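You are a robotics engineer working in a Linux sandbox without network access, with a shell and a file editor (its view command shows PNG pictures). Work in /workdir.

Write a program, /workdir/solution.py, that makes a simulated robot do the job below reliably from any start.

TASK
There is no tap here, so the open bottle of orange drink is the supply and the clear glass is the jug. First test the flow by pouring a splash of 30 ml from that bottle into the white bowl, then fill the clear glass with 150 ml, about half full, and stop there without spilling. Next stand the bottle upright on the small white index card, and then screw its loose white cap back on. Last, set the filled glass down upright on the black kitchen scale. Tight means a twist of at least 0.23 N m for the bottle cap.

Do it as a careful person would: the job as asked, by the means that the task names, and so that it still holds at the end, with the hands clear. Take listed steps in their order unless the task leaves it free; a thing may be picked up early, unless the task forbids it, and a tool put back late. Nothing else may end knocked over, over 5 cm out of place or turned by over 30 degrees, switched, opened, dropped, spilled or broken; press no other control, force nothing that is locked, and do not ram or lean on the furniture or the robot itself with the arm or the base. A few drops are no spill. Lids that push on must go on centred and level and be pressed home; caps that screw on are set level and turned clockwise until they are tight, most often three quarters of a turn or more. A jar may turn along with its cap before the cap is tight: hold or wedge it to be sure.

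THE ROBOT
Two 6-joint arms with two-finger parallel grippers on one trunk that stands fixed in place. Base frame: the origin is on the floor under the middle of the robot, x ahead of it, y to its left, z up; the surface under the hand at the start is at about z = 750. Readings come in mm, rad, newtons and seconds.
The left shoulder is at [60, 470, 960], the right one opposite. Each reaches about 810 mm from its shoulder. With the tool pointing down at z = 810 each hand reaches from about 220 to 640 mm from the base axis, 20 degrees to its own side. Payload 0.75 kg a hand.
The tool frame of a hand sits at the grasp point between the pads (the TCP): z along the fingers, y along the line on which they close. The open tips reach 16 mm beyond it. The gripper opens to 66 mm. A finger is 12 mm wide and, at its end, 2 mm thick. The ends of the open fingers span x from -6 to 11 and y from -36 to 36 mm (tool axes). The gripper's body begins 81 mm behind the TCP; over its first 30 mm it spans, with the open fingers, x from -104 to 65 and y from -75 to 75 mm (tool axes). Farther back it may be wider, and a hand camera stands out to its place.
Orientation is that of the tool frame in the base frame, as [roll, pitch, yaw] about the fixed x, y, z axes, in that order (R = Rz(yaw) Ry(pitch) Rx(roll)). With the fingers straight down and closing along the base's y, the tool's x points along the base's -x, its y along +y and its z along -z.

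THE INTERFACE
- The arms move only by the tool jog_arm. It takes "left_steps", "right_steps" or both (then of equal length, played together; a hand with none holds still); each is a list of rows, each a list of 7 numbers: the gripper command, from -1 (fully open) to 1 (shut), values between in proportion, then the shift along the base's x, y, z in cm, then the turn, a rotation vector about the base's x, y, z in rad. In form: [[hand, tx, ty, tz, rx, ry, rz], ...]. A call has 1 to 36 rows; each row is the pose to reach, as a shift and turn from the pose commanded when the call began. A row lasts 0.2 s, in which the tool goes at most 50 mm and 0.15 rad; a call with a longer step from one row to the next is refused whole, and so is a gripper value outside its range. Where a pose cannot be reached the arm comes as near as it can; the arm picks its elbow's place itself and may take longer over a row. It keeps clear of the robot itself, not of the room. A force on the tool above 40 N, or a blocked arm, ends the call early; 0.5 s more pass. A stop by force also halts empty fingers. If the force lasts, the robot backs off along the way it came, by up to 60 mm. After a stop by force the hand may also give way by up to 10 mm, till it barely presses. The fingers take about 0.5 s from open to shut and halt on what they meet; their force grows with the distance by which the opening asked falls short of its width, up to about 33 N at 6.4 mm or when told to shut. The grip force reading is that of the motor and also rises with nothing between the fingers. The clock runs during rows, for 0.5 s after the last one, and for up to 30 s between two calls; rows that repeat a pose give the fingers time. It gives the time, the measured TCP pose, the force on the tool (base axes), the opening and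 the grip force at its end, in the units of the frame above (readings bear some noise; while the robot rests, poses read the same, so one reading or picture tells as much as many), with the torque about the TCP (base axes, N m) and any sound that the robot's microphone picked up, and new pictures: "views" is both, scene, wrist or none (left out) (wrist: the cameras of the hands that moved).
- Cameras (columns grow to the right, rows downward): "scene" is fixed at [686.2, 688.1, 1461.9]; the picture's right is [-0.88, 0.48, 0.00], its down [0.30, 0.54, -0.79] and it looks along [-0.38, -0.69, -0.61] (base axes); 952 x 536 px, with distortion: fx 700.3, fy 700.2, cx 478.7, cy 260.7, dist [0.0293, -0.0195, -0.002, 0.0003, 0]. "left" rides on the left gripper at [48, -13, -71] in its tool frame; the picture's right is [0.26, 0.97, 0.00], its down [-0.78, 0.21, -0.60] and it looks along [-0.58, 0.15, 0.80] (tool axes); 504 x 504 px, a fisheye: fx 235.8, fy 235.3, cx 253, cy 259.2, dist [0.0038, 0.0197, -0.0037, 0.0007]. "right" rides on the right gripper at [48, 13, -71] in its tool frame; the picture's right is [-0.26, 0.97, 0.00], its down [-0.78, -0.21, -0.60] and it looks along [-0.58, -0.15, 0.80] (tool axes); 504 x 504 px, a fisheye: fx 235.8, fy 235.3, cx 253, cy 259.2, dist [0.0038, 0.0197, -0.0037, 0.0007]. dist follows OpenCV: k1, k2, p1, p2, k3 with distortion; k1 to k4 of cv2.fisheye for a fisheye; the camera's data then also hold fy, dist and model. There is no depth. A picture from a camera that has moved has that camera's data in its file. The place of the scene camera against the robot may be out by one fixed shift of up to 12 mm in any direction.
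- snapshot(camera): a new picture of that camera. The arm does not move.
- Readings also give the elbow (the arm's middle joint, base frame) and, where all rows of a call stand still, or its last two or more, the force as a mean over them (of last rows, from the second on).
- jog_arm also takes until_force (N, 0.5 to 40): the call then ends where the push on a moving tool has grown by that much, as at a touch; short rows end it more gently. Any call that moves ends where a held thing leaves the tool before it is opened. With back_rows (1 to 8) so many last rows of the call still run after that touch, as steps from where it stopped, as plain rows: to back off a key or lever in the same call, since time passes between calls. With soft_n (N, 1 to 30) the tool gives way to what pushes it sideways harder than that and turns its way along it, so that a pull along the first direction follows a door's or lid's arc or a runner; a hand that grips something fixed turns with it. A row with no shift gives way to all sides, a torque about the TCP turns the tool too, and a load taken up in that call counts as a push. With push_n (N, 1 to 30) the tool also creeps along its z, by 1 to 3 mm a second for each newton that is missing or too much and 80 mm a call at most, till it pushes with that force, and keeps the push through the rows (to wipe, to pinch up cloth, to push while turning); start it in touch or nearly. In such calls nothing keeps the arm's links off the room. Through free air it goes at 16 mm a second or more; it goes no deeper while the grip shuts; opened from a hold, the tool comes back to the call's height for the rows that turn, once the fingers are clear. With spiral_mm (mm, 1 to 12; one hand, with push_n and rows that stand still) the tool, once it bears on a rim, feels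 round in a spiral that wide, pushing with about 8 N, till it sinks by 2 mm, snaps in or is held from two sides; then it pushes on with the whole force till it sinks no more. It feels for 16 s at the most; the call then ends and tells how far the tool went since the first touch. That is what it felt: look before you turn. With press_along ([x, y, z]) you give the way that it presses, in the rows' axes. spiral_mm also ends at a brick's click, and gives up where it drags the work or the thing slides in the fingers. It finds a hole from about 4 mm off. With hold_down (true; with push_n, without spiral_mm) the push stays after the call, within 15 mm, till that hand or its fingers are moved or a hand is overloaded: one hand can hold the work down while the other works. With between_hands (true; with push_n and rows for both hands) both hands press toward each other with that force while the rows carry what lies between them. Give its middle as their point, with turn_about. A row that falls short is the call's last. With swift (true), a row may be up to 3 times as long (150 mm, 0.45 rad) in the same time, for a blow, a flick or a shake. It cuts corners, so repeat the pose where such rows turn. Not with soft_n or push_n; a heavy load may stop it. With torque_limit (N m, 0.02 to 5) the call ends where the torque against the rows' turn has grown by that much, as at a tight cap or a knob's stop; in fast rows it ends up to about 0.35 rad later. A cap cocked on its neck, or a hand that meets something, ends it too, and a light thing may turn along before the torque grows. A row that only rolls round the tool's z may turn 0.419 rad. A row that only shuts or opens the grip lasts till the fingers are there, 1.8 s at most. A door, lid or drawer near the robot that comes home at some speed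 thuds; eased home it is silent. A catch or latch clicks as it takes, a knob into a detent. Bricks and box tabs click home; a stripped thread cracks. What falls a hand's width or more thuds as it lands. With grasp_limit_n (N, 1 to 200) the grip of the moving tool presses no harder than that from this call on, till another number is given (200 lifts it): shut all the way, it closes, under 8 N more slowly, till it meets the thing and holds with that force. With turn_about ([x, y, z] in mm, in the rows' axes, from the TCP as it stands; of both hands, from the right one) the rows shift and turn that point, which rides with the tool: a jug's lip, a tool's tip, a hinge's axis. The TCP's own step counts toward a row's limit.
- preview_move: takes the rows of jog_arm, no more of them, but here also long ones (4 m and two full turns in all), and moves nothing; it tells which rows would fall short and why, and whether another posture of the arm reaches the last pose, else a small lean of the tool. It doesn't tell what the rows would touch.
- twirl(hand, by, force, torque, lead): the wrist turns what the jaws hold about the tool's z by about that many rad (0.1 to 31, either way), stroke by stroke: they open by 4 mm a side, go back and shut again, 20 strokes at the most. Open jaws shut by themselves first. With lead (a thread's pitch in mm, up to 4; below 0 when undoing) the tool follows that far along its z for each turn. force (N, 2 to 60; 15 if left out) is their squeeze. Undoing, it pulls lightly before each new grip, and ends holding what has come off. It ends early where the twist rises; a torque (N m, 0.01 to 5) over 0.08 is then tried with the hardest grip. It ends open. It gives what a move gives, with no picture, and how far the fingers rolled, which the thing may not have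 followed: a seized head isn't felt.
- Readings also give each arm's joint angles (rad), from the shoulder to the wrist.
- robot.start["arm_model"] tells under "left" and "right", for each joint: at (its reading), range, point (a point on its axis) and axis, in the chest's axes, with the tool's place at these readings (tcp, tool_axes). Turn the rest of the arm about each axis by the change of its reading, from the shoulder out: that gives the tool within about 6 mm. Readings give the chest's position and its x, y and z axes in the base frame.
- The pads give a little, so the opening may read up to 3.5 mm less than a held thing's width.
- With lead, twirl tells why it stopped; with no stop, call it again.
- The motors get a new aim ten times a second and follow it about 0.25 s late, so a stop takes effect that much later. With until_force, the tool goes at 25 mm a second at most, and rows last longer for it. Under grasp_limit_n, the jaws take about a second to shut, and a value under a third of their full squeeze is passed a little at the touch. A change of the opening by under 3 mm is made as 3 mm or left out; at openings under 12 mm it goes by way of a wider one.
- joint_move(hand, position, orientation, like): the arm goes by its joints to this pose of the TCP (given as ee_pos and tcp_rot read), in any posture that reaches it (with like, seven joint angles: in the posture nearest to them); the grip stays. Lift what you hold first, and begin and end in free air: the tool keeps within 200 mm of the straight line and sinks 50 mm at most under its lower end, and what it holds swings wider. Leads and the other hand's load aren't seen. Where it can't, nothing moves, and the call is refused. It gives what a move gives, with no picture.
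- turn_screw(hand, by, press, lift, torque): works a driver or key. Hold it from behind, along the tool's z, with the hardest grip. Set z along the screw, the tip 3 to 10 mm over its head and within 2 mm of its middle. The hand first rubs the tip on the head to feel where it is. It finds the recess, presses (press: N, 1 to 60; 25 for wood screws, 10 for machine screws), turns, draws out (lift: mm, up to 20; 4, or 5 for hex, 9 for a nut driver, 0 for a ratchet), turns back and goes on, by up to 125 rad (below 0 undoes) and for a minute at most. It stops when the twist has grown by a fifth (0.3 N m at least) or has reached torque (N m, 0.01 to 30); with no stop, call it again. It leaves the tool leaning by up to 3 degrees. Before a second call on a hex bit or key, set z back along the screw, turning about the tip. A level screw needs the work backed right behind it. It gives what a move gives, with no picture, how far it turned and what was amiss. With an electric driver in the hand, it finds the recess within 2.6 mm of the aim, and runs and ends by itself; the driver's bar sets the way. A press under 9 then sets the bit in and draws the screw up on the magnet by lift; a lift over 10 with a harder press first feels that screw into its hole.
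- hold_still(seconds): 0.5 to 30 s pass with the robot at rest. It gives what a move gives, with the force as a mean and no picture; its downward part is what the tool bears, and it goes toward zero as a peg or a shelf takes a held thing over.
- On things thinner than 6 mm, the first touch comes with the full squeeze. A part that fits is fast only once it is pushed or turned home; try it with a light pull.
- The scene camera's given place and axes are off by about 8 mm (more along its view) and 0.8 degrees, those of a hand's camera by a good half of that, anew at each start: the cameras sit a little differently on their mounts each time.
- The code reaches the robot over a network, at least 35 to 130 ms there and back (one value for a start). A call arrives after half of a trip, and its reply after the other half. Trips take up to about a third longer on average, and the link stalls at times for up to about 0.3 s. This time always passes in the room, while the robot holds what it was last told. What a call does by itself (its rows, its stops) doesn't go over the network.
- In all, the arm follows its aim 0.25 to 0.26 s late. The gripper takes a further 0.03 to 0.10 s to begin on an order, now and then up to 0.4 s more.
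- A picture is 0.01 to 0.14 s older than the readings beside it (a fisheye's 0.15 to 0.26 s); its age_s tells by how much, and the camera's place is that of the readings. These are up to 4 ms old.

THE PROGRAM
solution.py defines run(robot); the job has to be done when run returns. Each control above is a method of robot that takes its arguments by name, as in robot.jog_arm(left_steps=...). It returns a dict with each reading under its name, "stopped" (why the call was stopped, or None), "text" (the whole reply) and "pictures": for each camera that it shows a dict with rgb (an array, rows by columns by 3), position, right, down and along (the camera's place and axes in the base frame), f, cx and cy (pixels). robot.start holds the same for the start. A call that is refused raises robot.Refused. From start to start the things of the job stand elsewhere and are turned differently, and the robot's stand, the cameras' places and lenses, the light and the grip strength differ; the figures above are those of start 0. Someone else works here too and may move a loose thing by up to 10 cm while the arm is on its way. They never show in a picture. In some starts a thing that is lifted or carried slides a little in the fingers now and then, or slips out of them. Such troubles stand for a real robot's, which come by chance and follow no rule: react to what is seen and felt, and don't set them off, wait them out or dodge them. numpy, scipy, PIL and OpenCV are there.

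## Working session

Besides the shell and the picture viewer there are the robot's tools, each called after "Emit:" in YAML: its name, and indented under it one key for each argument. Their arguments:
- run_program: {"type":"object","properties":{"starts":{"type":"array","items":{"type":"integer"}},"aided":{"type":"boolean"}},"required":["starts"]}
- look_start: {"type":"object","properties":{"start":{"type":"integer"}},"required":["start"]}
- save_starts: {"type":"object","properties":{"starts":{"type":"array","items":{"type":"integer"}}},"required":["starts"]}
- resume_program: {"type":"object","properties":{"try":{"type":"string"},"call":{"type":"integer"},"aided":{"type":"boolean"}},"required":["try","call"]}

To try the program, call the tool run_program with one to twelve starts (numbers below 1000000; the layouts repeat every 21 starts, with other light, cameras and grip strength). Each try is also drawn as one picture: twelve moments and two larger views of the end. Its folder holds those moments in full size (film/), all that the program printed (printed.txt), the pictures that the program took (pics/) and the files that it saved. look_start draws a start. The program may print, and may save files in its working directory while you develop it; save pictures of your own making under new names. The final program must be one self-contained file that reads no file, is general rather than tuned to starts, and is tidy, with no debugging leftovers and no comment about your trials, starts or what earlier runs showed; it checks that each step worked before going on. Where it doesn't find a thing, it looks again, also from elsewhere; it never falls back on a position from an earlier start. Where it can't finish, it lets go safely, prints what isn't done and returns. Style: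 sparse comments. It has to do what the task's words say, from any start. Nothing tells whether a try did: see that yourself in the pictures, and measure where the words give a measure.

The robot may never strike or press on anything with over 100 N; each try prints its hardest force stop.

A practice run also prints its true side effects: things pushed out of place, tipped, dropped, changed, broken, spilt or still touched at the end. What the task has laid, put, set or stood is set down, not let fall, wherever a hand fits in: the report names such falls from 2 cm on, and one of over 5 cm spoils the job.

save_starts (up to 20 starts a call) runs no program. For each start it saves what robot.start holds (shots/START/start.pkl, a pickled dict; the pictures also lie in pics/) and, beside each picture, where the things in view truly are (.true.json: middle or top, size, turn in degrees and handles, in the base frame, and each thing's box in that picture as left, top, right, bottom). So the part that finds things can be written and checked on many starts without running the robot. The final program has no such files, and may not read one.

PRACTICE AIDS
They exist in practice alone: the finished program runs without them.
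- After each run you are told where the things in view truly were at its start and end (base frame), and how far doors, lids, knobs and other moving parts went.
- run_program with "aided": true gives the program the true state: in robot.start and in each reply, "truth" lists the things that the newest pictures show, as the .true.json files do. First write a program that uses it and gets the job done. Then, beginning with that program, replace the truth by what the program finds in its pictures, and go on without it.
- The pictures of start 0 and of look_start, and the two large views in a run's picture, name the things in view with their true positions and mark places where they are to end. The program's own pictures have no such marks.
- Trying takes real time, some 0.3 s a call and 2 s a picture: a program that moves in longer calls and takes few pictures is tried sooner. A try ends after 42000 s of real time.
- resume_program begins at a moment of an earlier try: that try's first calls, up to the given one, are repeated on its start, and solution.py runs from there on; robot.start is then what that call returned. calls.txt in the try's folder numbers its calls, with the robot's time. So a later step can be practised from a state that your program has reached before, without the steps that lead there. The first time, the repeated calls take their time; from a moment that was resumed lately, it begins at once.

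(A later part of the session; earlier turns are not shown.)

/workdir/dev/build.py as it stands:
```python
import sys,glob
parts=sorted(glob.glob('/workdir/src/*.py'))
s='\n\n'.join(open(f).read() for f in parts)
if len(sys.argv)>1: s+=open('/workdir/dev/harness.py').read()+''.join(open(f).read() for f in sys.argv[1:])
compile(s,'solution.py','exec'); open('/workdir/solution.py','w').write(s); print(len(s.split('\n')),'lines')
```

Emit:
run_program:
  starts: [130,135,129,117,125,116,134,127]
  aided: true

```text
start 130: the program ran to its end; ended at 397 s after 231 calls; force stops 0; side effects: none; picture: runs/044_start130/film.png
truly, at the start (base frame, mm): sports drink bottle middle [561.0, -68.0, 852.0], turned 3.0 degrees; cereal bowl middle [474.0, 212.0, 784.0], turned -2.0 degrees; tumbler middle [552.0, 79.0, 796.0], turned -87.0 degrees; index card middle [545.0, -216.0, 751.0], turned 94.0 degrees; kitchen scale middle [365.0, 20.0, 759.0], turned -90.0 degrees; kitchen scale tare button middle [279.0, -35.0, 769.0], slid to -0.0 (shut 0.0, open 2.0); bottle cap middle [430.0, -140.0, 757.0], turned -90.0 degrees
truly, at the end (base frame, mm): sports drink bottle middle [519.0, -160.0, 854.0], turned -3.0 degrees; cereal bowl middle [474.0, 212.0, 784.0], turned -2.0 degrees; tumbler middle [378.0, 28.0, 814.0], turned -99.0 degrees; index card middle [531.0, -187.0, 751.0], turned 93.0 degrees; kitchen scale middle [365.0, 20.0, 759.0], turned -90.0 degrees; bottle cap middle [519.0, -160.0, 952.0], turned -53.0 degrees; paracord offcut middle [571.0, -456.0, 752.0]; paracord offcut middle [566.0, 526.0, 752.0]; shaker lid middle [676.0, 236.0, 831.0], turned -52.0 degrees; pepper dial middle [676.0, 236.0, 830.0], turned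 to 90.0 degrees (shut 0.0, open 90.0); paracord middle [653.0, -315.0, 753.0]; pepper shaker middle [676.0, 236.0, 791.0], turned -52.0 degrees; shaker lid middle [706.0, 198.0, 831.0], turned -70.0 degrees; salt dial middle [707.0, 198.0, 830.0], turned to 0.0 degrees (shut 0.0, open 90.0)
truly, parts that move: kitchen scale tare button slides from 0 (shut) to 2 (open) mm: -0 at the start, -0 to -0 on the way, -0 at the end; pepper dial turns from 0 (shut) to 90 (open) degrees: 90 at the start, 90 to 90 on the way, 90 at the end; salt dial turns from 0 (shut) to 90 (open) degrees: 0 at the start, 0 to 0 on the way, 0 at the end; left sunglasses arm turns from 0 (shut) to 82 (open) degrees: -0 at the start, -0 to -0 on the way, -0 at the end; right sunglasses arm turns from 0 (shut) to 90 (open) degrees: 0 at the start, 0 to 0 on the way, 0 at the end; spark wheel turns from 0 (shut) to 360 (open) degrees: 0 at the start, 0 to 0 on the way, 0 at the end

start 135: the program ran to its end; ended at 506 s after 269 calls; force stops 0; side effects: none; picture: runs/044_start135/film.png
truly, at the start (base frame, mm): sports drink bottle middle [560.0, -40.0, 852.0], turned -90.0 degrees; cereal bowl middle [528.0, 340.0, 784.0], turned 87.0 degrees; tumbler middle [532.0, 61.0, 796.0], turned 6.0 degrees; index card middle [547.0, -183.0, 751.0], turned 100.0 degrees; kitchen scale middle [350.0, 84.0, 759.0], turned 160.0 degrees; kitchen scale tare button middle [328.0, 184.0, 769.0], slid to -0.0 (shut 0.0, open 2.0); bottle cap middle [430.0, -90.0, 757.0], turned -90.0 degrees; paracord middle [630.0, 203.0, 753.0]; shaker lid middle [677.0, 285.0, 831.0], turned -52.0 degrees; pepper dial middle [676.0, 286.0, 830.0], turned to 90.0 degrees (shut 0.0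, open 90.0); cord lock middle [635.0, -619.0, 756.0], turned -75.0 degrees
truly, at the end (base frame, mm): sports drink bottle middle [543.0, -171.0, 854.0], turned -96.0 degrees; cereal bowl middle [528.0, 340.0, 784.0], turned 87.0 degrees; tumbler middle [341.0, 71.0, 814.0], turned -10.0 degrees; index card middle [546.0, -169.0, 751.0], turned 101.0 degrees; kitchen scale middle [350.0, 84.0, 759.0], turned 160.0 degrees; bottle cap middle [543.0, -171.0, 952.0], turned -45.0 degrees; paracord offcut middle [571.0, -406.0, 752.0]; shaker lid middle [677.0, 285.0, 831.0], turned -52.0 degrees; pepper dial middle [676.0, 286.0, 830.0], turned to 90.0 degrees (shut 0.0, open 90.0); paracord offcut middle [566.0, 576.0, 752.0]; pepper shaker middle [677.0, 285.0, 791.0], turned -52.0 degrees; shaker lid middle [706.0, 248.0, 831.0], turned -70.0 degrees; salt dial middle [707.0, 248.0, 830.0], turned to 0.0 degrees (shut 0.0, open 90.0); cord lock middle [635.0, -619.0, 756.0], turned -75.0 degrees; paracord middle [653.0, -265.0, 753.0]; salt shaker middle [706.0, 248.0, 791.0], turned -70.0 degrees
truly, parts that move: kitchen scale tare button slides from 0 (shut) to 2 (open) mm: -0 at the start, -0 to -0 on the way, -0 at the end; pepper dial turns from 0 (shut) to 90 (open) degrees: 90 at the start, 90 to 90 on the way, 90 at the end; salt dial turns from 0 (shut) to 90 (open) degrees: 0 at the start, 0 to 0 on the way, 0 at the end; right sunglasses arm turns from 0 (shut) to 90 (open) degrees: 0 at the start, 0 to 0 on the way, 0 at the end; left sunglasses arm turns from 0 (shut) to 82 (open) degrees: -0 at the start, -0 to -0 on the way, -0 at the end

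start 129: the program ran to its end; ended at 542 s after 345 calls; force stops 0; side effects: none; picture: runs/044_start129/film.png
truly, at the start (base frame, mm): sports drink bottle middle [539.0, 12.0, 852.0], turned -9.0 degrees; cereal bowl middle [369.0, 358.0, 784.0], turned 36.0 degrees; tumbler middle [536.0, 209.0, 796.0], turned -169.0 degrees; index card middle [527.0, -141.0, 751.0], turned 92.0 degrees; kitchen scale middle [365.0, 120.0, 759.0], turned -90.0 degrees; kitchen scale tare button middle [279.0, 65.0, 769.0], slid to -0.0 (shut 0.0, open 2.0); bottle cap middle [430.0, -40.0, 757.0], turned -90.0 degrees; cord lock middle [635.0, -569.0, 756.0], turned -75.0 degrees
truly, at the end (base frame, mm): sports drink bottle middle [528.0, -144.0, 854.0], turned -10.0 degrees; cereal bowl middle [369.0, 358.0, 784.0], turned 36.0 degrees; tumbler middle [360.0, 100.0, 814.0], turned 180.0 degrees; index card middle [527.0, -141.0, 751.0], turned 93.0 degrees; kitchen scale middle [365.0, 120.0, 759.0], turned -90.0 degrees; bottle cap middle [528.0, -144.0, 952.0], turned 4.0 degrees; shaker lid middle [676.0, 336.0, 831.0], turned -52.0 degrees; pepper dial middle [676.0, 336.0, 830.0], turned to 90.0 degrees (shut 0.0, open 90.0); paracord offcut middle [571.0, -356.0, 752.0]; shaker lid middle [706.0, 298.0, 831.0], turned -70.0 degrees; salt dial middle [707.0, 298.0, 830.0], turned to 0.0 degrees (shut 0.0, open 90.0); pepper shaker middle [676.0, 336.0, 791.0], turned -52.0 degrees; paracord offcut middle [566.0, 626.0, 752.0]; cord lock middle [635.0, -569.0, 756.0], turned -75.0 degrees; salt shaker middle [706.0, 298.0, 791.0], turned -70.0 degrees; paracord middle [630.0, 253.0, 753.0]
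truly, parts that move: kitchen scale tare button slides from 0 (shut) to 2 (open) mm: -0 at the start, -0 to -0 on the way, -0 at the end; pepper dial turns from 0 (shut) to 90 (open) degrees: 90 at the start, 90 to 90 on the way, 90 at the end; salt dial turns from 0 (shut) to 90 (open) degrees: 0 at the start, 0 to 0 on the way, 0 at the end; right sunglasses arm turns from 0 (shut) to 90 (open) degrees: 0 at the start, 0 to 0 on the way, 0 at the end; left sunglasses arm turns from 0 (shut) to 82 (open) degrees: -0 at the start, -0 to -0 on the way, -0 at the end

start 117: the program ran to its end; ended at 395 s after 230 calls; force stops 0; side effects: none; picture: runs/044_start117/film.png
truly, at the start (base frame, mm): sports drink bottle middle [481.0, -28.0, 852.0], turned -91.0 degrees; cereal bowl middle [338.0, 252.0, 784.0], turned 100.0 degrees; tumbler middle [490.0, 94.0, 796.0], turned 102.0 degrees; index card middle [476.0, -255.0, 751.0], turned -44.0 degrees; kitchen scale middle [337.0, 27.0, 759.0], turned 0.0 degrees; kitchen scale tare button middle [392.0, -59.0, 769.0], slid to -0.0 (shut 0.0, open 2.0); bottle cap middle [380.0, -140.0, 757.0], turned -90.0 degrees; shaker lid middle [627.0, 235.0, 831.0], turned -52.0 degrees; pepper dial middle [626.0, 236.0, 830.0], turned to 90.0 degrees (shut 0.0, open 90.0); paracord middle [580.0, 153.0, 753.0]; shaker lid middle [656.0, 198.0, 831.0], turned -70.0 degrees; salt dial middle [657.0, 198.0, 830.0], turned to 0.0 degrees (shut 0.0, open 90.0); pepper shaker middle [627.0, 235.0, 791.0], turned -52.0 degrees; salt shaker middle [656.0, 198.0, 791.0], turned -70.0 degrees
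truly, at the end (base frame, mm): sports drink bottle middle [444.0, -213.0, 854.0], turned -103.0 degrees; cereal bowl middle [338.0, 252.0, 784.0], turned 100.0 degrees; tumbler middle [337.0, 25.0, 814.0], turned 95.0 degrees; index card middle [459.0, -221.0, 751.0], turned -44.0 degrees; kitchen scale middle [337.0, 27.0, 759.0], turned 0.0 degrees; bottle cap middle [444.0, -213.0, 952.0], turned -60.0 degrees; paracord offcut middle [521.0, -456.0, 752.0]; paracord offcut middle [516.0, 526.0, 752.0]; paracord middle [603.0, -315.0, 753.0]; pepper shaker middle [627.0, 235.0, 791.0], turned -52.0 degrees; shaker lid middle [656.0, 198.0, 831.0], turned -70.0 degrees; candle lid middle [750.0, -400.0, 791.0], turned -90.0 degrees; cord lock middle [585.0, -669.0, 756.0], turned -75.0 degrees; salt shaker middle [656.0, 198.0, 791.0], turned -70.0 degrees; beaded sleeve middle [675.0, -251.0, 758.0], turned 130.0 degrees
truly, parts that move: kitchen scale tare button slides from 0 (shut) to 2 (open) mm: -0 at the start, -0 to -0 on the way, -0 at the end; pepper dial turns from 0 (shut) to 90 (open) degrees: 90 at the start, 90 to 90 on the way, 90 at the end; salt dial turns from 0 (shut) to 90 (open) degrees: 0 at the start, 0 to 0 on the way, 0 at the end; left sunglasses arm turns from 0 (shut) to 82 (open) degrees: -0 at the start, -0 to -0 on the way, -0 at the end; right sunglasses arm turns from 0 (shut) to 90 (open) degrees: 0 at the start, 0 to 0 on the way, 0 at the end

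start 125: the program ran to its end; ended at 426 s after 248 calls; force stops 0; side effects: none; picture: runs/044_start125/film.png
truly, at the start (base frame, mm): sports drink bottle middle [496.0, -29.0, 852.0], turned -4.0 degrees; cereal bowl middle [384.0, 258.0, 784.0], turned -143.0 degrees; tumbler middle [515.0, 80.0, 796.0], turned 1.0 degrees; index card middle [473.0, -246.0, 751.0], turned 152.0 degrees; kitchen scale middle [315.0, 20.0, 759.0], turned -90.0 degrees; bottle cap middle [380.0, -140.0, 757.0], turned -90.0 degrees; kitchen scale tare button middle [229.0, -35.0, 769.0], slid to -0.0 (shut 0.0, open 2.0); shaker lid middle [627.0, 235.0, 831.0], turned -52.0 degrees; pepper dial middle [626.0, 236.0, 830.0], turned to 90.0 degrees (shut 0.0, open 90.0); paracord middle [580.0, 153.0, 753.0]; shaker lid middle [656.0, 198.0, 831.0], turned -70.0 degrees; salt dial middle [657.0, 198.0, 830.0], turned to 0.0 degrees (shut 0.0, open 90.0); pepper shaker middle [627.0, 235.0, 791.0], turned -52.0 degrees; salt shaker middle [656.0, 198.0, 791.0], turned -70.0 degrees
truly, at the end (base frame, mm): sports drink bottle middle [456.0, -219.0, 854.0], turned -11.0 degrees; cereal bowl middle [384.0, 258.0, 784.0], turned -143.0 degrees; tumbler middle [315.0, 10.0, 814.0], turned -19.0 degrees; index card middle [458.0, -213.0, 751.0], turned 152.0 degrees; kitchen scale middle [315.0, 20.0, 759.0], turned -90.0 degrees; bottle cap middle [456.0, -219.0, 952.0], turned -15.0 degrees; paracord offcut middle [521.0, -456.0, 752.0]; paracord offcut middle [516.0, 526.0, 752.0]; shaker lid middle [627.0, 235.0, 831.0], turned -52.0 degrees; pepper dial middle [626.0, 236.0, 830.0], turned to 90.0 degrees (shut 0.0, open 90.0); paracord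 middle [603.0, -315.0, 753.0]; pepper shaker middle [627.0, 235.0, 791.0], turned -52.0 degrees; shaker lid middle [656.0, 198.0, 831.0], turned -70.0 degrees; salt dial middle [657.0, 198.0, 830.0], turned to 0.0 degrees (shut 0.0, open 90.0); candle lid middle [750.0, -400.0, 791.0], turned -90.0 degrees; cord lock middle [585.0, -669.0, 756.0], turned -75.0 degrees
truly, parts that move: kitchen scale tare button slides from 0 (shut) to 2 (open) mm: -0 at the start, -0 to -0 on the way, -0 at the end; pepper dial turns from 0 (shut) to 90 (open) degrees: 90 at the start, 90 to 90 on the way, 90 at the end; salt dial turns from 0 (shut) to 90 (open) degrees: 0 at the start, 0 to 0 on the way, 0 at the end; left sunglasses arm turns from 0 (shut) to 82 (open) degrees: -0 at the start, -0 to -0 on the way, -0 at the end; right sunglasses arm turns from 0 (shut) to 90 (open) degrees: 0 at the start, 0 to 0 on the way, 0 at the end

start 116: the program ran to its end; ended at 438 s after 252 calls; force stops 0; side effects: none; picture: runs/044_start116/film.png
truly, at the start (base frame, mm): sports drink bottle middle [554.0, -6.0, 852.0], turned -169.0 degrees; cereal bowl middle [488.0, 333.0, 784.0], turned -19.0 degrees; tumbler middle [540.0, 90.0, 796.0], turned -90.0 degrees; index card middle [553.0, -183.0, 751.0], turned -96.0 degrees; kitchen scale middle [386.0, 69.0, 759.0], turned 171.0 degrees; kitchen scale tare button middle [344.0, 162.0, 769.0], slid to -0.0 (shut 0.0, open 2.0); bottle cap middle [430.0, -90.0, 757.0], turned -90.0 degrees; paracord middle [630.0, 203.0, 753.0]; shaker lid middle [677.0, 285.0, 831.0], turned -52.0 degrees; pepper dial middle [676.0, 286.0, 830.0], turned to 90.0 degrees (shut 0.0, open 90.0)
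truly, at the end (base frame, mm): sports drink bottle middle [537.0, -164.0, 854.0], turned 176.0 degrees; cereal bowl middle [488.0, 333.0, 784.0], turned -19.0 degrees; tumbler middle [401.0, 120.0, 814.0], turned -80.0 degrees; index card middle [544.0, -164.0, 751.0], turned -96.0 degrees; kitchen scale middle [404.0, 130.0, 759.0], turned 173.0 degrees; bottle cap middle [537.0, -164.0, 952.0], turned -48.0 degrees; paracord offcut middle [571.0, -406.0, 752.0]; shaker lid middle [677.0, 285.0, 831.0], turned -52.0 degrees; pepper dial middle [676.0, 286.0, 830.0], turned to 90.0 degrees (shut 0.0, open 90.0); paracord offcut middle [566.0, 576.0, 752.0]; kitchen scale tare button middle [360.0, 222.0, 769.0], slid to -0.0 (shut 0.0, open 2.0); pepper shaker middle [677.0, 285.0, 791.0], turned -52.0 degrees; shaker lid middle [706.0, 248.0, 831.0], turned -70.0 degrees; salt dial middle [707.0, 248.0, 830.0], turned to 0.0 degrees (shut 0.0, open 90.0); paracord middle [653.0, -265.0, 753.0]; salt shaker middle [706.0, 248.0, 791.0], turned -70.0 degrees
truly, parts that move: kitchen scale tare button slides from 0 (shut) to 2 (open) mm: -0 at the start, -0 to -0 on the way, -0 at the end; pepper dial turns from 0 (shut) to 90 (open) degrees: 90 at the start, 90 to 90 on the way, 90 at the end; salt dial turns from 0 (shut) to 90 (open) degrees: 0 at the start, 0 to 0 on the way, 0 at the end; left sunglasses arm turns from 0 (shut) to 82 (open) degrees: -0 at the start, -0 to -0 on the way, -0 at the end; right sunglasses arm turns from 0 (shut) to 90 (open) degrees: 0 at the start, 0 to 0 on the way, 0 at the end

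start 134: the program ran to its end; ended at 387 s after 218 calls; force stops 0; side effects: none; picture: runs/044_start134/film.png
truly, at the start (base frame, mm): sports drink bottle middle [499.0, -95.0, 852.0], turned 1.0 degrees; cereal bowl middle [391.0, 320.0, 784.0], turned -108.0 degrees; tumbler middle [497.0, 17.0, 796.0], turned 162.0 degrees; index card middle [480.0, -200.0, 751.0], turned -90.0 degrees; kitchen scale middle [333.0, 32.0, 759.0], turned -4.0 degrees; kitchen scale tare button middle [382.0, -58.0, 769.0], slid to -0.0 (shut 0.0, open 2.0); bottle cap middle [380.0, -140.0, 757.0], turned -90.0 degrees; paracord middle [580.0, 153.0, 753.0]; shaker lid middle [626.0, 236.0, 831.0], turned -52.0 degrees; pepper dial middle [626.0, 236.0, 830.0], turned to 90.0 degrees (shut 0.0, open 90.0)
truly, at the end (base frame, mm): sports drink bottle middle [474.0, -183.0, 854.0], turned -7.0 degrees; cereal bowl middle [391.0, 320.0, 784.0], turned -108.0 degrees; tumbler middle [334.0, 27.0, 814.0], turned 153.0 degrees; index card middle [473.0, -186.0, 751.0], turned -93.0 degrees; kitchen scale middle [333.0, 32.0, 759.0], turned -4.0 degrees; bottle cap middle [474.0, -183.0, 952.0], turned -43.0 degrees; paracord offcut middle [521.0, -456.0, 752.0]; paracord offcut middle [516.0, 526.0, 752.0]; shaker lid middle [626.0, 236.0, 831.0], turned -52.0 degrees; pepper dial middle [626.0, 236.0, 830.0], turned to 90.0 degrees (shut 0.0, open 90.0); paracord middle [603.0, -315.0, 753.0]; pepper shaker middle [626.0, 236.0, 791.0], turned -52.0 degrees; shaker lid middle [656.0, 198.0, 831.0], turned -70.0 degrees; salt dial middle [657.0, 198.0, 830.0], turned to 0.0 degrees (shut 0.0, open 90.0); candle lid middle [750.0, -400.0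, 791.0], turned -90.0 degrees; cord lock middle [585.0, -669.0, 756.0], turned -75.0 degrees
truly, parts that move: kitchen scale tare button slides from 0 (shut) to 2 (open) mm: -0 at the start, -0 to -0 on the way, -0 at the end; pepper dial turns from 0 (shut) to 90 (open) degrees: 90 at the start, 90 to 90 on the way, 90 at the end; salt dial turns from 0 (shut) to 90 (open) degrees: 0 at the start, 0 to 0 on the way, 0 at the end; left sunglasses arm turns from 0 (shut) to 82 (open) degrees: -0 at the start, -0 to -0 on the way, -0 at the end; right sunglasses arm turns from 0 (shut) to 90 (open) degrees: 0 at the start, 0 to 0 on the way, 0 at the end; spark wheel turns from 0 (shut) to 360 (open) degrees: 0 at the start, 0 to 0 on the way, 0 at the end; green plunger slides from 0 (shut) to 4 (open) mm: -0 at the start, -0 to -0 on the way, -0 at the end; black plunger slides from 0 (shut) to 4 (open) mm: -0 at the start, -0 to -0 on the way, -0 at the end

start 127: the program ran to its end; ended at 375 s after 205 calls; force stops 0; side effects: none; picture: runs/044_start127/film.png
truly, at the start (base frame, mm): sports drink bottle middle [504.0, -92.0, 852.0], turned 81.0 degrees; cereal bowl middle [391.0, 302.0, 784.0], turned -125.0 degrees; tumbler middle [512.0, 10.0, 796.0], turned -7.0 degrees; index card middle [480.0, -200.0, 751.0], turned -90.0 degrees; kitchen scale middle [332.0, 57.0, 759.0], turned -7.0 degrees; bottle cap middle [380.0, -140.0, 757.0], turned -90.0 degrees; kitchen scale tare button middle [377.0, -35.0, 769.0], slid to -0.0 (shut 0.0, open 2.0); shaker lid middle [627.0, 235.0, 831.0], turned -52.0 degrees; pepper dial middle [626.0, 236.0, 830.0], turned to 90.0 degrees (shut 0.0, open 90.0); paracord middle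 [580.0, 153.0, 753.0]; shaker lid middle [656.0, 198.0, 831.0], turned -70.0 degrees; salt dial middle [657.0, 198.0, 830.0], turned to 0.0 degrees (shut 0.0, open 90.0); pepper shaker middle [627.0, 235.0, 791.0], turned -52.0 degrees; salt shaker middle [656.0, 198.0, 791.0], turned -70.0 degrees; paracord middle [603.0, -315.0, 753.0]
truly, at the end (base frame, mm): sports drink bottle middle [480.0, -198.0, 854.0], turned 78.0 degrees; cereal bowl middle [391.0, 302.0, 784.0], turned -125.0 degrees; tumbler middle [320.0, 48.0, 814.0], turned -19.0 degrees; index card middle [480.0, -199.0, 751.0], turned -90.0 degrees; kitchen scale middle [332.0, 57.0, 759.0], turned -7.0 degrees; bottle cap middle [480.0, -198.0, 952.0], turned -43.0 degrees; paracord offcut middle [521.0, -456.0, 752.0]; paracord offcut middle [516.0, 526.0, 752.0]; shaker lid middle [627.0, 235.0, 831.0], turned -52.0 degrees; pepper dial middle [626.0, 236.0, 830.0], turned to 90.0 degrees (shut 0.0, open 90.0); paracord middle [603.0, -315.0, 753.0]; pepper shaker middle [627.0, 235.0, 791.0], turned -52.0 degrees; shaker lid middle [656.0, 198.0, 831.0], turned -70.0 degrees; salt dial middle [657.0, 198.0, 830.0], turned to 0.0 degrees (shut 0.0, open 90.0); candle lid middle [750.0, -400.0, 791.0], turned -90.0 degrees; black plunger middle [574.0, -672.0, 756.0], slid to -0.0 (shut 0.0, open 4.0)
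truly, parts that move: kitchen scale tare button slides from 0 (shut) to 2 (open) mm: -0 at the start, -0 to -0 on the way, -0 at the end; pepper dial turns from 0 (shut) to 90 (open) degrees: 90 at the start, 90 to 90 on the way, 90 at the end; salt dial turns from 0 (shut) to 90 (open) degrees: 0 at the start, 0 to 0 on the way, 0 at the end; left sunglasses arm turns from 0 (shut) to 82 (open) degrees: -0 at the start, -0 to -0 on the way, -0 at the end; right sunglasses arm turns from 0 (shut) to 90 (open) degrees: 0 at the start, 0 to 0 on the way, 0 at the end; spark wheel turns from 0 (shut) to 360 (open) degrees: 0 at the start, 0 to 0 on the way, 0 at the end; green plunger slides from 0 (shut) to 4 (open) mm: -0 at the start, -0 to -0 on the way, -0 at the end; black plunger slides from 0 (shut) to 4 (open) mm: -0 at the start, -0 to -0 on the way, -0 at the end
```

```bash
cd /workdir; python3 dev/build.py; for n in 130 135 129; do echo == $n; cut -c1-150 runs/044_start$n/log.txt | grep -v "G set_down\|^[0-9]* renew_clamp"; done
```

```text
1678 lines
== 130
35 card ([545, -216, 751], 94, 840)
65 draw_card None ([531, -186, 751], 94, 808) [ 541.8 -215.1  753.2]
93 spot_on_card [ 517.8 -169.9  750.2] ([531, -186, 751], 94, 808) [ 523.4 -193.6  750.2] [-13.7 -19.9   0. ]
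109 on_card True ([531, -186, 751], 94, 808) B ([521, -157, 854], -2, 778) cap ([430, -140, 757], -90, 713)
167   L clamp<hold_bottle 51.5 z 923.04 r 774.2 F [-10.9  14.6   6.6] g 31.8
168   L clamp<hold_bottle 53.8 z 924.09 r 774.21 F [ 0.3 -0.3 12.8] g 33.6
168 hold_bottle [ 506.3 -174.   942.5] 53.8 B ([519, -159, 854], -2, 779) cap ([444, -433, 1088], -124, 981)
171   L seat_cap<screw_on 54.2 z 923.36 r 774.15 F [-1.1  0.5 13.5] g 32.9
192 check_cap None [ 517.3 -156.3  963. ] B ([520, -159, 855], -2, 779) cap ([520, -158, 956], -128, 779)
202   L over_cap<tighten_cap 53.8 z 923.59 r 774.05 F [ 2.  -1.9 13.3] g 33.4
205   L tighten_cap<screw_on 54.2 z 923.41 r 774.05 F [ 2.1 -2.2 11.5] g 32.9
211 turn_cap False 1.41 -0.08 54.1
212   L over_cap<tighten_cap 51.8 z 924.07 r 774.07 F [  9.  -10.   10.9] g 33.7
214   L over_cap<tighten_cap 52.3 z 925.14 r 774.03 F [ 0.2 -1.5 13.1] g 32.7
215   L over_cap<tighten_cap 53.9 z 925.62 r 774.14 F [ 0.  -0.4 12. ] g 33.3
230 turn_cap False 2.82 -0.06 53.5
232   L over_cap<tighten_cap 53.3 z 925.01 r 774.14 F [-1.   0.3 13.3] g 32.9
249 turn_cap False 4.24 -0.03 53.0
270   L turn_cap<tighten_cap 52.7 z 926.89 r 774.36 F [-0.9  2.2 13. ] g 33.1
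270 turn_cap True 4.86 0.49 52.7
281   L hands_off<screw_on 46.0 z 932.86 r 774.52 F [  9.  -13.   -7.7] g 29.7
311 on_card True ([531, -187, 751], 93, 808) B ([519, -160, 854], -3, 780) cap ([519, -160, 952], -53, 780)
322 CAPPED B ([519, -160, 854], -3, 780) cap ([519, -160, 952], -53, 780) ([531, -187, 751], 93, 808)
360   G take_glass<carry rise 24.31 burden 577.09 slide 0.0 ([563, 79, 822], -81, 637)
362   G take_glass<carry rise 30.08 burden 571.67 slide 0.0 ([427, -47, 826], -83, 634)
364   G take_glass<carry rise 58.74 burden 566.51 slide 0.0 ([423, -44, 854], -83, 629)
365   G take_glass<carry rise 48.92 burden 565.4 slide 0.0 ([422, -46, 845], -83, 630)
366   G take_glass<carry rise 35.62 burden 565.53 slide 0.0 ([423, -41, 831], -82, 627)
366   G take_glass<carry rise 35.62 burden 565.53 slide 0.0 ([423, -41, 831], -82, 627)
367   G onto_scale<carry rise 42.02 burden 567.72 slide 1.61 ([426, -42, 838], -82, 629)
369   G onto_scale<carry rise 46.01 burden 484.03 slide 1.61 ([378, 30, 843], -99, 543)
370   G onto_scale<carry rise 40.28 burden 483.37 slide 1.61 ([376, 32, 837], -99, 540)
370   G onto_scale<carry rise 40.28 burden 483.37 slide 1.61 ([376, 32, 837], -99, 540)
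397 DONE ([378, 28, 814], -99, 545) ([365, 20, 759], -90, 544)
== 135
32 card ([547, -183, 751], 100, 815)
60 draw_card None ([545, -170, 751], 100, 803) [ 542.3 -185.9  752.1]
90 spot_on_card [ 540.1 -187.7  753.3] ([545, -170, 751], 100, 803) [ 540.1 -187.7  753.3] [ 2.8 31.6  0. ]
108 on_card True ([545, -170, 751], 100, 803) B ([538, -173, 854], -100, 801) cap ([430, -90, 757], -90, 671)
176   L clamp<hold_bottle 48.3 z 929.28 r 789.84 F [ 3.5 -2.8 -2. ] g 29.4
177   L clamp<hold_bottle 47.4 z 929.09 r 791.1 F [-14.6  10.3  13.5] g 26.2
177 hold_bottle [ 553.1 -159.4  939. ] 47.4 B ([539, -173, 854], -97, 802) cap ([449, -431, 1090], -132, 981)
180   L seat_cap<screw_on 47.1 z 930.41 r 791.61 F [-9.   7.  11.8] g 32.7
182   L over_neck<seat_cap 47.1 z 928.43 r 791.54 F [-4.3  4.4 11.4] g 32.6
196   L seat_cap<screw_on 46.5 z 931.22 r 791.64 F [-9.   7.9 13. ] g 30.0
198   L seat_cap<screw_on 46.2 z 929.72 r 791.59 F [ 0.8 -0.8  9.6] g 29.9
199 check_cap None [ 538.2 -175.1  960.2] B ([540, -172, 854], -96, 802) cap ([541, -172, 955], -136, 802)
210   L renew_clamp<tighten_cap 41.7 z 935.76 r 793.62 F [-8.6  5.5 10. ] g 31.9
215   L clamp<renew_clamp 43.2 z 933.4 r 793.6 F [ 2.4 -1.6  3.7] g 29.3
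224   L hands_off<tighten_cap 42.6 z 933.63 r 793.23 F [-1.8  1.   5.1] g 28.0
299   L clamp<hold_bottle 51.3 z 918.94 r 789.06 F [ 7.  -5.9 -0.5] g 29.9
300 hold_bottle [ 553.9 -161.1  938.1] 51.0 B ([541, -172, 854], -94, 802) cap ([541, -171, 955], -133, 801)
304   L tighten_cap<screw_on 53.4 z 919.78 r 789.3 F [ 3.7 -5.6  6.1] g 33.3
305   L over_cap<tighten_cap 54.3 z 919.96 r 789.29 F [ 3.7 -4.6  6. ] g 33.4
306   L over_cap<tighten_cap 53.4 z 920.32 r 789.28 F [ 3.2 -5.1  7.3] g 33.2
307   L over_cap<tighten_cap 52.5 z 920.32 r 789.28 F [ 2.4 -4.8  6.9] g 32.9
308   L tighten_cap<screw_on 54.6 z 921.89 r 789.36 F [ 2.8 -3.3  5.5] g 32.8
312   L tighten_cap<screw_on 52.2 z 921.28 r 789.18 F [ 0.5 -2.1  4.7] g 32.5
318   L turn_cap<tighten_cap 53.4 z 921.33 r 789.19 F [ 0.3 -0.1  6.9] g 32.7
318 turn_cap False 1.4 -0.06 53.4
322   L over_cap<tighten_cap 53.4 z 922.91 r 789.27 F [ 1.3 -2.1  5.7] g 32.3
340   L turn_cap<tighten_cap 51.3 z 925.03 r 789.46 F [ 1.1 -1.4  6.7] g 29.6
340 turn_cap False 2.81 -0.02 51.3
359   L turn_cap<tighten_cap 50.7 z 924.67 r 789.47 F [-0.1 -0.3  8.2] g 27.4
359 turn_cap False 4.2 0.06 50.7
363   L over_cap<tighten_cap 50.7 z 926.25 r 789.54 F [-0.8 -0.5  7.5] g 27.0
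371   L tighten_cap<screw_on 50.1 z 925.59 r 789.49 F [-5.3  4.   7.4] g 32.1
375   L turn_cap<tighten_cap 49.5 z 925.08 r 789.58 F [-3.3  2.2  7.1] g 30.6
377   L turn_cap<tighten_cap 48.9 z 927.64 r 789.81 F [-0.4 -0.4  7.1] g 28.6
380   L turn_cap<tighten_cap 48.3 z 927.33 r 789.83 F [ 0.5 -0.4  7.3] g 26.9
380 turn_cap True 4.84 0.53 48.3
391   L hands_off<screw_on 47.4 z 929.46 r 789.31 F [ 14.  -12.9  -1.6] g 30.6
432 on_card True ([546, -169, 751], 101, 803) B ([543, -171, 854], -96, 803) cap ([543, -171, 952], -45, 803)
443 CAPPED B ([543, -171, 854], -96, 803) cap ([543, -171, 952], -45, 803) ([546, -169, 751], 101, 803)
468   G take_glass<carry rise 27.99 burden 574.17 slide 0.0 ([544, 60, 822], 9, 634)
470   G take_glass<carry rise 31.26 burden 571.66 slide 0.0 ([550, 60, 827], 23, 639)
472   G take_glass<carry rise 49.36 burden 568.21 slide 0.0 ([547, 64, 844], 24, 634)
472   G take_glass<carry rise 46.95 burden 570.38 slide 0.0 ([550, 60, 843], 23, 639)
473   G take_glass<carry rise 39.57 burden 568.43 slide 0.0 ([547, 63, 836], 24, 635)
473   G take_glass<carry rise 39.57 burden 568.43 slide 0.0 ([547, 63, 835], 24, 635)
475   G onto_scale<carry rise 40.43 burden 568.35 slide 3.11 ([547, 64, 836], 24, 634)
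478   G onto_scale<carry rise 39.52 burden 426.48 slide 3.11 ([339, 76, 833], -10, 483)
479   G onto_scale<carry rise 42.47 burden 426.29 slide 3.11 ([339, 75, 836], -10, 484)
479   G onto_scale<carry rise 42.47 burden 426.29 slide 3.11 ([339, 75, 836], -10, 484)
506 DONE ([341, 71, 814], -10, 488) ([350, 84, 759], 160, 483)
== 129
32 card ([527, -141, 751], 92, 769)
39 draw_card None ([527, -141, 751], 92, 769) [ 517.4 -155.9  749. ]
85 spot_on_card [ 526.8 -134.5  763. ] ([527, -141, 751], 92, 769) [ 526.8 -134.5  763. ] [ 0.2 12.5  0. ]
111 on_card True ([527, -141, 751], 92, 769) B ([527, -144, 854], -14, 771) cap ([430, -40, 757], -90, 630)
173   L clamp<hold_bottle 35.7 z 944.28 r 759.76 F [-3.7  4.3 -3.5] g 32.8
175 hold_bottle [ 534.4 -131.9  942.9] 65.7 B ([525, -148, 854], -13, 773) cap ([452, -429, 1090], -117, 981)
199 check_cap None [ 529.2 -148.5  969.7] B ([528, -146, 855], -14, 774) cap ([533, -144, 965], -89, 775)
224 check_cap None [ 527.3 -141.8  961.3] B ([528, -141, 855], -13, 770) cap ([530, -137, 956], -89, 768)
281   L clamp<hold_bottle 54.3 z 924.66 r 756.29 F [-3.6  3.   5. ] g 29.3
282 hold_bottle [ 536.3 -134.3  940.6] 54.1 B ([527, -144, 854], -13, 771) cap ([527, -143, 955], -89, 771)
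293 turn_cap False 0.49 0.12 54.1
306 turn_cap False 0.98 0.13 54.1
320 turn_cap False 1.48 0.05 54.0
332   L turn_cap<tighten_cap 53.8 z 925.41 r 756.5 F [ 0.3 -2.3 12.9] g 33.1
332 turn_cap False 1.97 0.08 53.8
344 turn_cap False 2.46 0.08 53.8
356 turn_cap False 2.95 0.2 53.8
370 turn_cap False 3.43 0.09 53.8
382 turn_cap False 3.92 -0.02 53.6
394 turn_cap False 4.39 0.16 53.6
406 turn_cap False 4.55 0.15 53.6
416 turn_cap False 4.69 0.33 53.4
426 turn_cap True 4.82 0.5 53.4
437   L hands_off<screw_on 46.5 z 932.34 r 757.16 F [-2.5  2.1  0.8] g 28.1
464 on_card True ([527, -141, 751], 93, 769) B ([528, -144, 854], -10, 772) cap ([528, -144, 952], 4, 772)
475 CAPPED B ([528, -144, 854], -10, 772) cap ([528, -144, 952], 4, 772) ([527, -141, 751], 93, 769)
507   G take_glass<carry rise 11.16 burden 497.61 slide 0.0 ([542, 212, 808], -156, 547)
508   G take_glass<carry rise 18.67 burden 498.31 slide 0.0 ([545, 210, 816], -156, 550)
510   G take_glass<carry rise 46.8 burden 494.02 slide 0.0 ([543, 212, 844], -157, 548)
511   G take_glass<carry rise 42.8 burden 493.53 slide 0.0 ([543, 211, 840], -157, 548)
512   G take_glass<carry rise 42.96 burden 493.94 slide 0.0 ([544, 213, 841], -157, 548)
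513   G take_glass<carry rise 38.56 burden 494.23 slide 0.0 ([543, 212, 836], -157, 548)
513   G take_glass<carry rise 38.56 burden 494.23 slide 0.0 ([543, 212, 836], -157, 548)
517   G onto_scale<carry rise 40.69 burden 423.2 slide 0.22 ([358, 103, 836], 178, 473)
517   G onto_scale<carry rise 40.69 burden 423.2 slide 0.22 ([358, 103, 836], 178, 473)
542 DONE ([360, 100, 814], 180, 476) ([365, 120, 759], -90, 464)
```

```bash
cd /workdir; for n in 117 125 116 134 127; do echo == $n; cut -c1-130 runs/044_start$n/log.txt | grep -v "G set_down\|^[0-9]* renew_clamp\| G \|spot_on\|card"; grep " G " runs/044_start$n/log.txt | grep -v set_down | awk '{printf "%s/%s/%s ", $5,$7,$9} END {print ""}'; done
```

```text
== 117
165   L clamp<hold_bottle 52.0 z 923.22 r 776.22 F [-0.4  3.7  5.9] g 30.9
166   L clamp<hold_bottle 54.0 z 922.99 r 776.26 F [-5.1 10.1 17. ] g 33.1
166 hold_bottle [ 436.1 -217.6  943.2] 54.0 B ([443, -213, 854], -103, 783) cap ([447, -435, 1100], -145, 984)
168   L seat_cap<screw_on 54.5 z 923.38 r 776.27 F [-2.8  7.8 16.4] g 33.3
171   L over_neck<seat_cap 55.1 z 923.75 r 776.27 F [-2.8  6.7 14.8] g 32.5
192   L seat_cap<screw_on 54.9 z 924.79 r 776.56 F [-1.1  3.3 14.6] g 32.7
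192 check_cap None [ 436.3 -212.6  970.7] B ([444, -213, 854], -103, 784) cap ([442, -212, 963], -142, 782)
197   L seat_cap<screw_on 54.9 z 923.42 r 776.49 F [-1.   3.2 14.4] g 33.2
211 check_cap None [ 438.7 -213.4  962.1] B ([444, -213, 854], -103, 784) cap ([444, -213, 955], -143, 784)
230 turn_cap False 1.4 0.05 54.7
242   L tighten_cap<screw_on 54.4 z 923.47 r 776.5 F [ 1.4  0.4 15.1] g 33.3
248 turn_cap False 2.8 0.13 54.7
266 turn_cap False 4.2 0.07 54.5
286 turn_cap True 4.86 0.43 54.5
296   L hands_off<screw_on 52.0 z 925.56 r 777.29 F [-1.3  4.2 -1.9] g 30.2
339 CAPPED B ([444, -213, 854], -103, 784) cap ([444, -213, 952], -60, 784) ([459, -221, 751], -44, 798)
395 DONE ([337, 25, 814], 95, 524) ([337, 27, 759], 0, 523)
15.39/537.0/0.0 39.34/531.92/0.0 40.58/532.62/0.0 40.58/532.62/0.0 41.2/484.64/1.12 41.2/484.64/1.12 
== 125
177   L clamp<hold_bottle 45.6 z 931.55 r 781.27 F [ 5.5 -7.1 -2.8] g 27.6
178   L clamp<hold_bottle 45.2 z 933.01 r 780.96 F [-8.4 10.7 14.7] g 26.6
178 hold_bottle [ 476.3 -201.8  941.2] 45.2 B ([454, -219, 854], -12, 794) cap ([448, -433, 1102], -105, 983)
180   L seat_cap<screw_on 45.2 z 931.42 r 780.9 F [-6.6  8.6 14.7] g 26.6
187   L clamp<renew_clamp 51.1 z 920.88 r 780.33 F [-5.9  7.1  6.3] g 27.8
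188   L clamp<renew_clamp 53.4 z 921.84 r 780.54 F [-10.1  13.4  17.6] g 33.7
190   L over_neck<seat_cap 54.3 z 921.43 r 780.67 F [-8.4 11.  16.5] g 33.3
194   L seat_cap<screw_on 53.4 z 920.71 r 780.69 F [-5.5  8.6 15.1] g 32.5
196   L seat_cap<screw_on 51.7 z 920.71 r 780.69 F [-6.3  7.3 15.5] g 29.8
196   L seat_cap<screw_on 53.8 z 921.73 r 780.91 F [-4.8  6.5 13.6] g 33.1
197   L seat_cap<screw_on 52.1 z 920.95 r 780.87 F [-4.7  6.2 13.6] g 30.9
198   L seat_cap<screw_on 53.4 z 920.95 r 780.87 F [-4.6  6.2 14.8] g 33.6
199   L seat_cap<screw_on 52.1 z 921.31 r 780.86 F [-3.3  4.8 14.3] g 30.7
200   L seat_cap<screw_on 53.4 z 921.31 r 780.86 F [-3.8  4.4 15. ] g 33.0
201   L seat_cap<screw_on 51.9 z 921.31 r 780.86 F [-2.8  3.2 13.7] g 30.2
202   L seat_cap<screw_on 54.0 z 921.31 r 780.86 F [-2.7  2.9 14.4] g 33.1
210 check_cap None [ 451.7 -222.5  970.8] B ([454, -220, 854], -12, 795) cap ([454, -219, 964], -103, 794)
211   L seat_cap<screw_on 52.1 z 922.22 r 781.06 F [-1.6  1.3 13.6] g 30.6
213   L over_neck<seat_cap 53.8 z 922.22 r 781.06 F [-2.4  1.1 13.2] g 33.4
214   L over_neck<seat_cap 51.7 z 922.22 r 781.06 F [-1.4  2.2 13.6] g 29.7
215   L over_neck<seat_cap 53.6 z 922.28 r 781.07 F [-2.4  2.9 11.2] g 32.5
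217   L seat_cap<screw_on 51.1 z 920.72 r 780.99 F [-1.8  1.3 13.4] g 27.4
218   L seat_cap<screw_on 52.4 z 922.28 r 781.07 F [-2.9  2.7 13.3] g 32.1
219   L seat_cap<screw_on 51.3 z 920.72 r 780.99 F [-2.5  2.5 13.5] g 27.7
220   L seat_cap<screw_on 53.4 z 922.28 r 781.07 F [-2.6  1.8 12.2] g 32.9
221   L seat_cap<screw_on 51.5 z 922.28 r 781.07 F [-1.9  1.9 13.5] g 28.9
222   L seat_cap<screw_on 52.1 z 922.28 r 781.07 F [-1.7  1.2 14.1] g 31.3
223   L seat_cap<screw_on 54.0 z 922.28 r 781.07 F [-0.9 -0.7 14.1] g 32.9
225   L seat_cap<screw_on 52.6 z 922.28 r 781.07 F [-1.8  1.4 13.3] g 32.5
228   L seat_cap<screw_on 53.6 z 922.28 r 781.07 F [-0.2  0.6 13.9] g 32.7
230   L seat_cap<screw_on 51.7 z 920.72 r 780.99 F [ 0.9 -1.2 12.6] g 30.0
231 check_cap None [ 453.4 -222.4  962.8] B ([455, -219, 854], -12, 794) cap ([456, -219, 956], -101, 795)
232   L over_cap<tighten_cap 53.4 z 923.24 r 781.27 F [-0.1 -0.1 13.1] g 33.4
236   L over_cap<tighten_cap 53.0 z 921.68 r 781.2 F [-0.6  0.6 12.2] g 32.2
241   L over_cap<tighten_cap 53.6 z 922.05 r 781.19 F [ 1.2 -0.2 12.4] g 33.2
243   L tighten_cap<screw_on 54.0 z 923.61 r 781.26 F [ 0.7 -0.3 13.3] g 33.5
251   L turn_cap<tighten_cap 53.4 z 923.48 r 781.23 F [ 3.7 -2.  13.1] g 33.1
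251 turn_cap False 1.39 0.11 53.4
253   L over_cap<tighten_cap 52.6 z 923.5 r 781.24 F [-0.8 -0.6 14.4] g 32.6
270 turn_cap False 2.79 0.1 52.6
287 turn_cap False 4.2 0.16 52.2
290   L over_cap<tighten_cap 52.1 z 924.34 r 781.29 F [-1.1 -0.2 13.8] g 30.4
308 turn_cap True 4.86 0.45 51.9
319   L hands_off<screw_on 41.6 z 936.89 r 779.43 F [ 16.4 -21.7  -5.4] g 27.4
362 CAPPED B ([456, -219, 854], -11, 795) cap ([456, -219, 952], -15, 795) ([458, -213, 751], 152, 791)
426 DONE ([315, 10, 814], -19, 526) ([315, 20, 759], -90, 517)
17.08/558.72/0.0 47.09/554.57/0.0 44.17/554.92/0.0 41.06/554.55/0.0 41.06/554.55/0.0 43.88/553.95/4.49 49.32/503.54/4.49 49.32/503.54/4.49 50.15/472.14/4.72 50.15/472.14/4.72 
== 116
202   L clamp<hold_bottle 52.8 z 921.76 r 787.77 F [-2.5  3.  -0.1] g 27.6
202   L clamp<hold_bottle 54.5 z 923.0 r 788.01 F [-7.2  5.8 10. ] g 33.4
202 hold_bottle [ 544.7 -159.9  943.2] 54.5 B ([536, -164, 854], 178, 793) cap ([447, -431, 1090], -130, 981)
205   L seat_cap<screw_on 55.5 z 923.43 r 788.09 F [-5.5  5.   8.3] g 33.0
211   L seat_cap<screw_on 55.0 z 923.43 r 788.09 F [-4.2  3.5  8.9] g 33.0
224   L seat_cap<screw_on 54.8 z 924.76 r 788.25 F [-0.5  0.9  7.5] g 32.9
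226   L seat_cap<screw_on 54.0 z 924.4 r 788.26 F [-5.7 11.7 11. ] g 31.9
227 check_cap None [ 535.2 -167.8  958.2] B ([537, -163, 854], 178, 793) cap ([537, -163, 955], -136, 793)
232   L over_cap<tighten_cap 54.0 z 926.19 r 788.44 F [ 4.5 -5.   6.7] g 32.3
244   L tighten_cap<screw_on 54.0 z 924.24 r 788.09 F [ 0.7 -1.8  7.1] g 33.7
245   L tighten_cap<screw_on 53.0 z 924.29 r 788.1 F [ 0.7 -2.   8.1] g 32.2
251   L turn_cap<tighten_cap 53.8 z 924.29 r 788.1 F [ 0.3 -0.9  8.2] g 32.9
251 turn_cap False 1.4 -0.0 53.8
259   L over_cap<tighten_cap 52.0 z 924.29 r 788.1 F [ 1.  -1.5  9.5] g 29.7
261   L tighten_cap<screw_on 53.8 z 924.29 r 788.1 F [-0.1 -0.8  6.9] g 33.1
269 turn_cap False 2.8 0.1 53.8
271   L over_cap<tighten_cap 53.5 z 926.04 r 788.17 F [-0.6 -0.4  8.4] g 32.8
287 turn_cap False 4.2 0.01 53.5
309   L turn_cap<tighten_cap 52.2 z 926.07 r 788.17 F [-2.4  2.2  8.9] g 30.1
309 turn_cap True 4.84 0.68 52.2
319   L hands_off<screw_on 42.0 z 938.49 r 790.6 F [-14.1  12.    3.8] g 29.4
372 CAPPED B ([537, -164, 854], 176, 793) cap ([537, -164, 952], -48, 793) ([544, -164, 751], -96, 798)
438 DONE ([401, 120, 814], -80, 489) ([404, 130, 759], 173, 484)
25.4/575.28/0.0 33.43/574.42/0.0 62.51/569.83/0.0 89.6/566.17/0.0 31.72/554.05/0.0 40.09/554.58/0.0 40.09/554.58/0.0 47.13/553.49/3.07 47.82/432.64/3.07 47.82/432.64/3.07 
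== 134
172   L clamp<hold_bottle 53.5 z 918.03 r 765.22 F [-6.4  6.7  6.1] g 31.0
173 hold_bottle [ 477.4 -184.6  941. ] 53.5 B ([473, -185, 854], -6, 774) cap ([451, -429, 1091], -138, 980)
180   L over_neck<seat_cap 53.2 z 917.01 r 763.81 F [ 2.9 -4.3 10.8] g 29.9
182   L seat_cap<screw_on 53.2 z 918.91 r 763.89 F [ 1.8 -4.5 10.6] g 30.1
190   L seat_cap<screw_on 55.8 z 918.91 r 763.89 F [ 1.4 -3.7 12.7] g 33.1
191   L seat_cap<screw_on 56.8 z 918.89 r 763.88 F [ 2.1 -3.1 11.5] g 33.6
192   L seat_cap<screw_on 56.2 z 918.91 r 763.89 F [ 1.2 -2.1  9.9] g 32.5
193   L seat_cap<screw_on 53.0 z 918.5 r 763.68 F [  4.7 -10.   11.9] g 32.2
196   L seat_cap<screw_on 56.5 z 919.07 r 763.68 F [ 4.6 -3.7 11.6] g 33.1
199 check_cap None [ 479.9 -185.   957.7] B ([475, -183, 855], -6, 774) cap ([478, -181, 957], -137, 774)
200   L over_cap<tighten_cap 56.5 z 920.6 r 763.76 F [ 2.4 -3.4 11.3] g 33.0
202   L over_cap<tighten_cap 53.2 z 919.62 r 764.0 F [-1.9  3.5 13.9] g 33.4
203   L over_cap<tighten_cap 52.5 z 919.62 r 764.0 F [-2.8  2.3 12.7] g 31.8
204   L over_cap<tighten_cap 52.5 z 918.09 r 763.92 F [-2.2  2.3 13.8] g 31.7
218   L turn_cap<tighten_cap 54.2 z 919.52 r 763.97 F [ 4.5 -9.3  9.4] g 33.0
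218 turn_cap False 1.37 0.23 54.2
219   L over_cap<tighten_cap 52.2 z 918.75 r 763.77 F [ 4.4 -8.3 12.7] g 31.2
236   L turn_cap<tighten_cap 55.5 z 920.78 r 763.82 F [ 2.8 -4.4 12. ] g 32.9
236 turn_cap False 2.74 0.26 55.5
254 turn_cap False 4.1 0.25 55.2
257   L over_cap<tighten_cap 51.5 z 920.07 r 763.67 F [ 1.2 -2.7 13.5] g 31.1
269   L turn_cap<tighten_cap 55.0 z 921.98 r 763.69 F [-1.2  2.8 11.4] g 33.3
274 turn_cap True 4.71 0.56 54.8
276   L over_cap<tighten_cap 51.0 z 921.46 r 763.81 F [ 0.1  2.  13. ] g 31.3
326 CAPPED B ([474, -183, 854], -7, 773) cap ([474, -183, 952], -43, 773) ([473, -186, 751], -93, 775)
387 DONE ([334, 27, 814], 153, 521) ([333, 32, 759], -4, 516)
31.8/576.51/0.0 37.56/573.04/0.0 60.46/570.15/0.0 47.62/570.94/0.0 40.17/570.03/0.0 40.17/570.03/0.0 39.84/453.18/2.43 41.3/449.78/2.43 41.3/449.78/2.43 
== 127
153   L clamp<hold_bottle 53.6 z 924.38 r 780.82 F [ 14.5 -16.   -4.5] g 32.3
154 hold_bottle [ 487.2 -195.4  941.3] 53.6 B ([480, -198, 854], 78, 789) cap ([449, -432, 1090], -124, 982)
176 check_cap None [ 477.4 -194.6  963.7] B ([481, -198, 855], 78, 789) cap ([481, -196, 955], -120, 788)
197 turn_cap False 1.4 0.02 53.5
215 turn_cap False 2.81 -0.01 53.5
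233 turn_cap False 4.21 0.02 53.5
255 turn_cap True 4.97 0.43 53.5
265   L hands_off<screw_on 53.1 z 925.99 r 779.58 F [ 12.9 -16.5  -3.7] g 30.5
308 CAPPED B ([480, -198, 854], 78, 789) cap ([480, -198, 952], -43, 789) ([480, -199, 751], -90, 790)
375 DONE ([320, 48, 814], -19, 495) ([332, 57, 759], -7, 494)
26.41/576.21/0.0 28.39/571.94/0.0 52.34/568.37/0.0 46.74/569.02/0.0 39.81/568.3/0.0 39.81/568.3/0.0 43.61/413.12/2.16 43.61/413.12/2.16 
```

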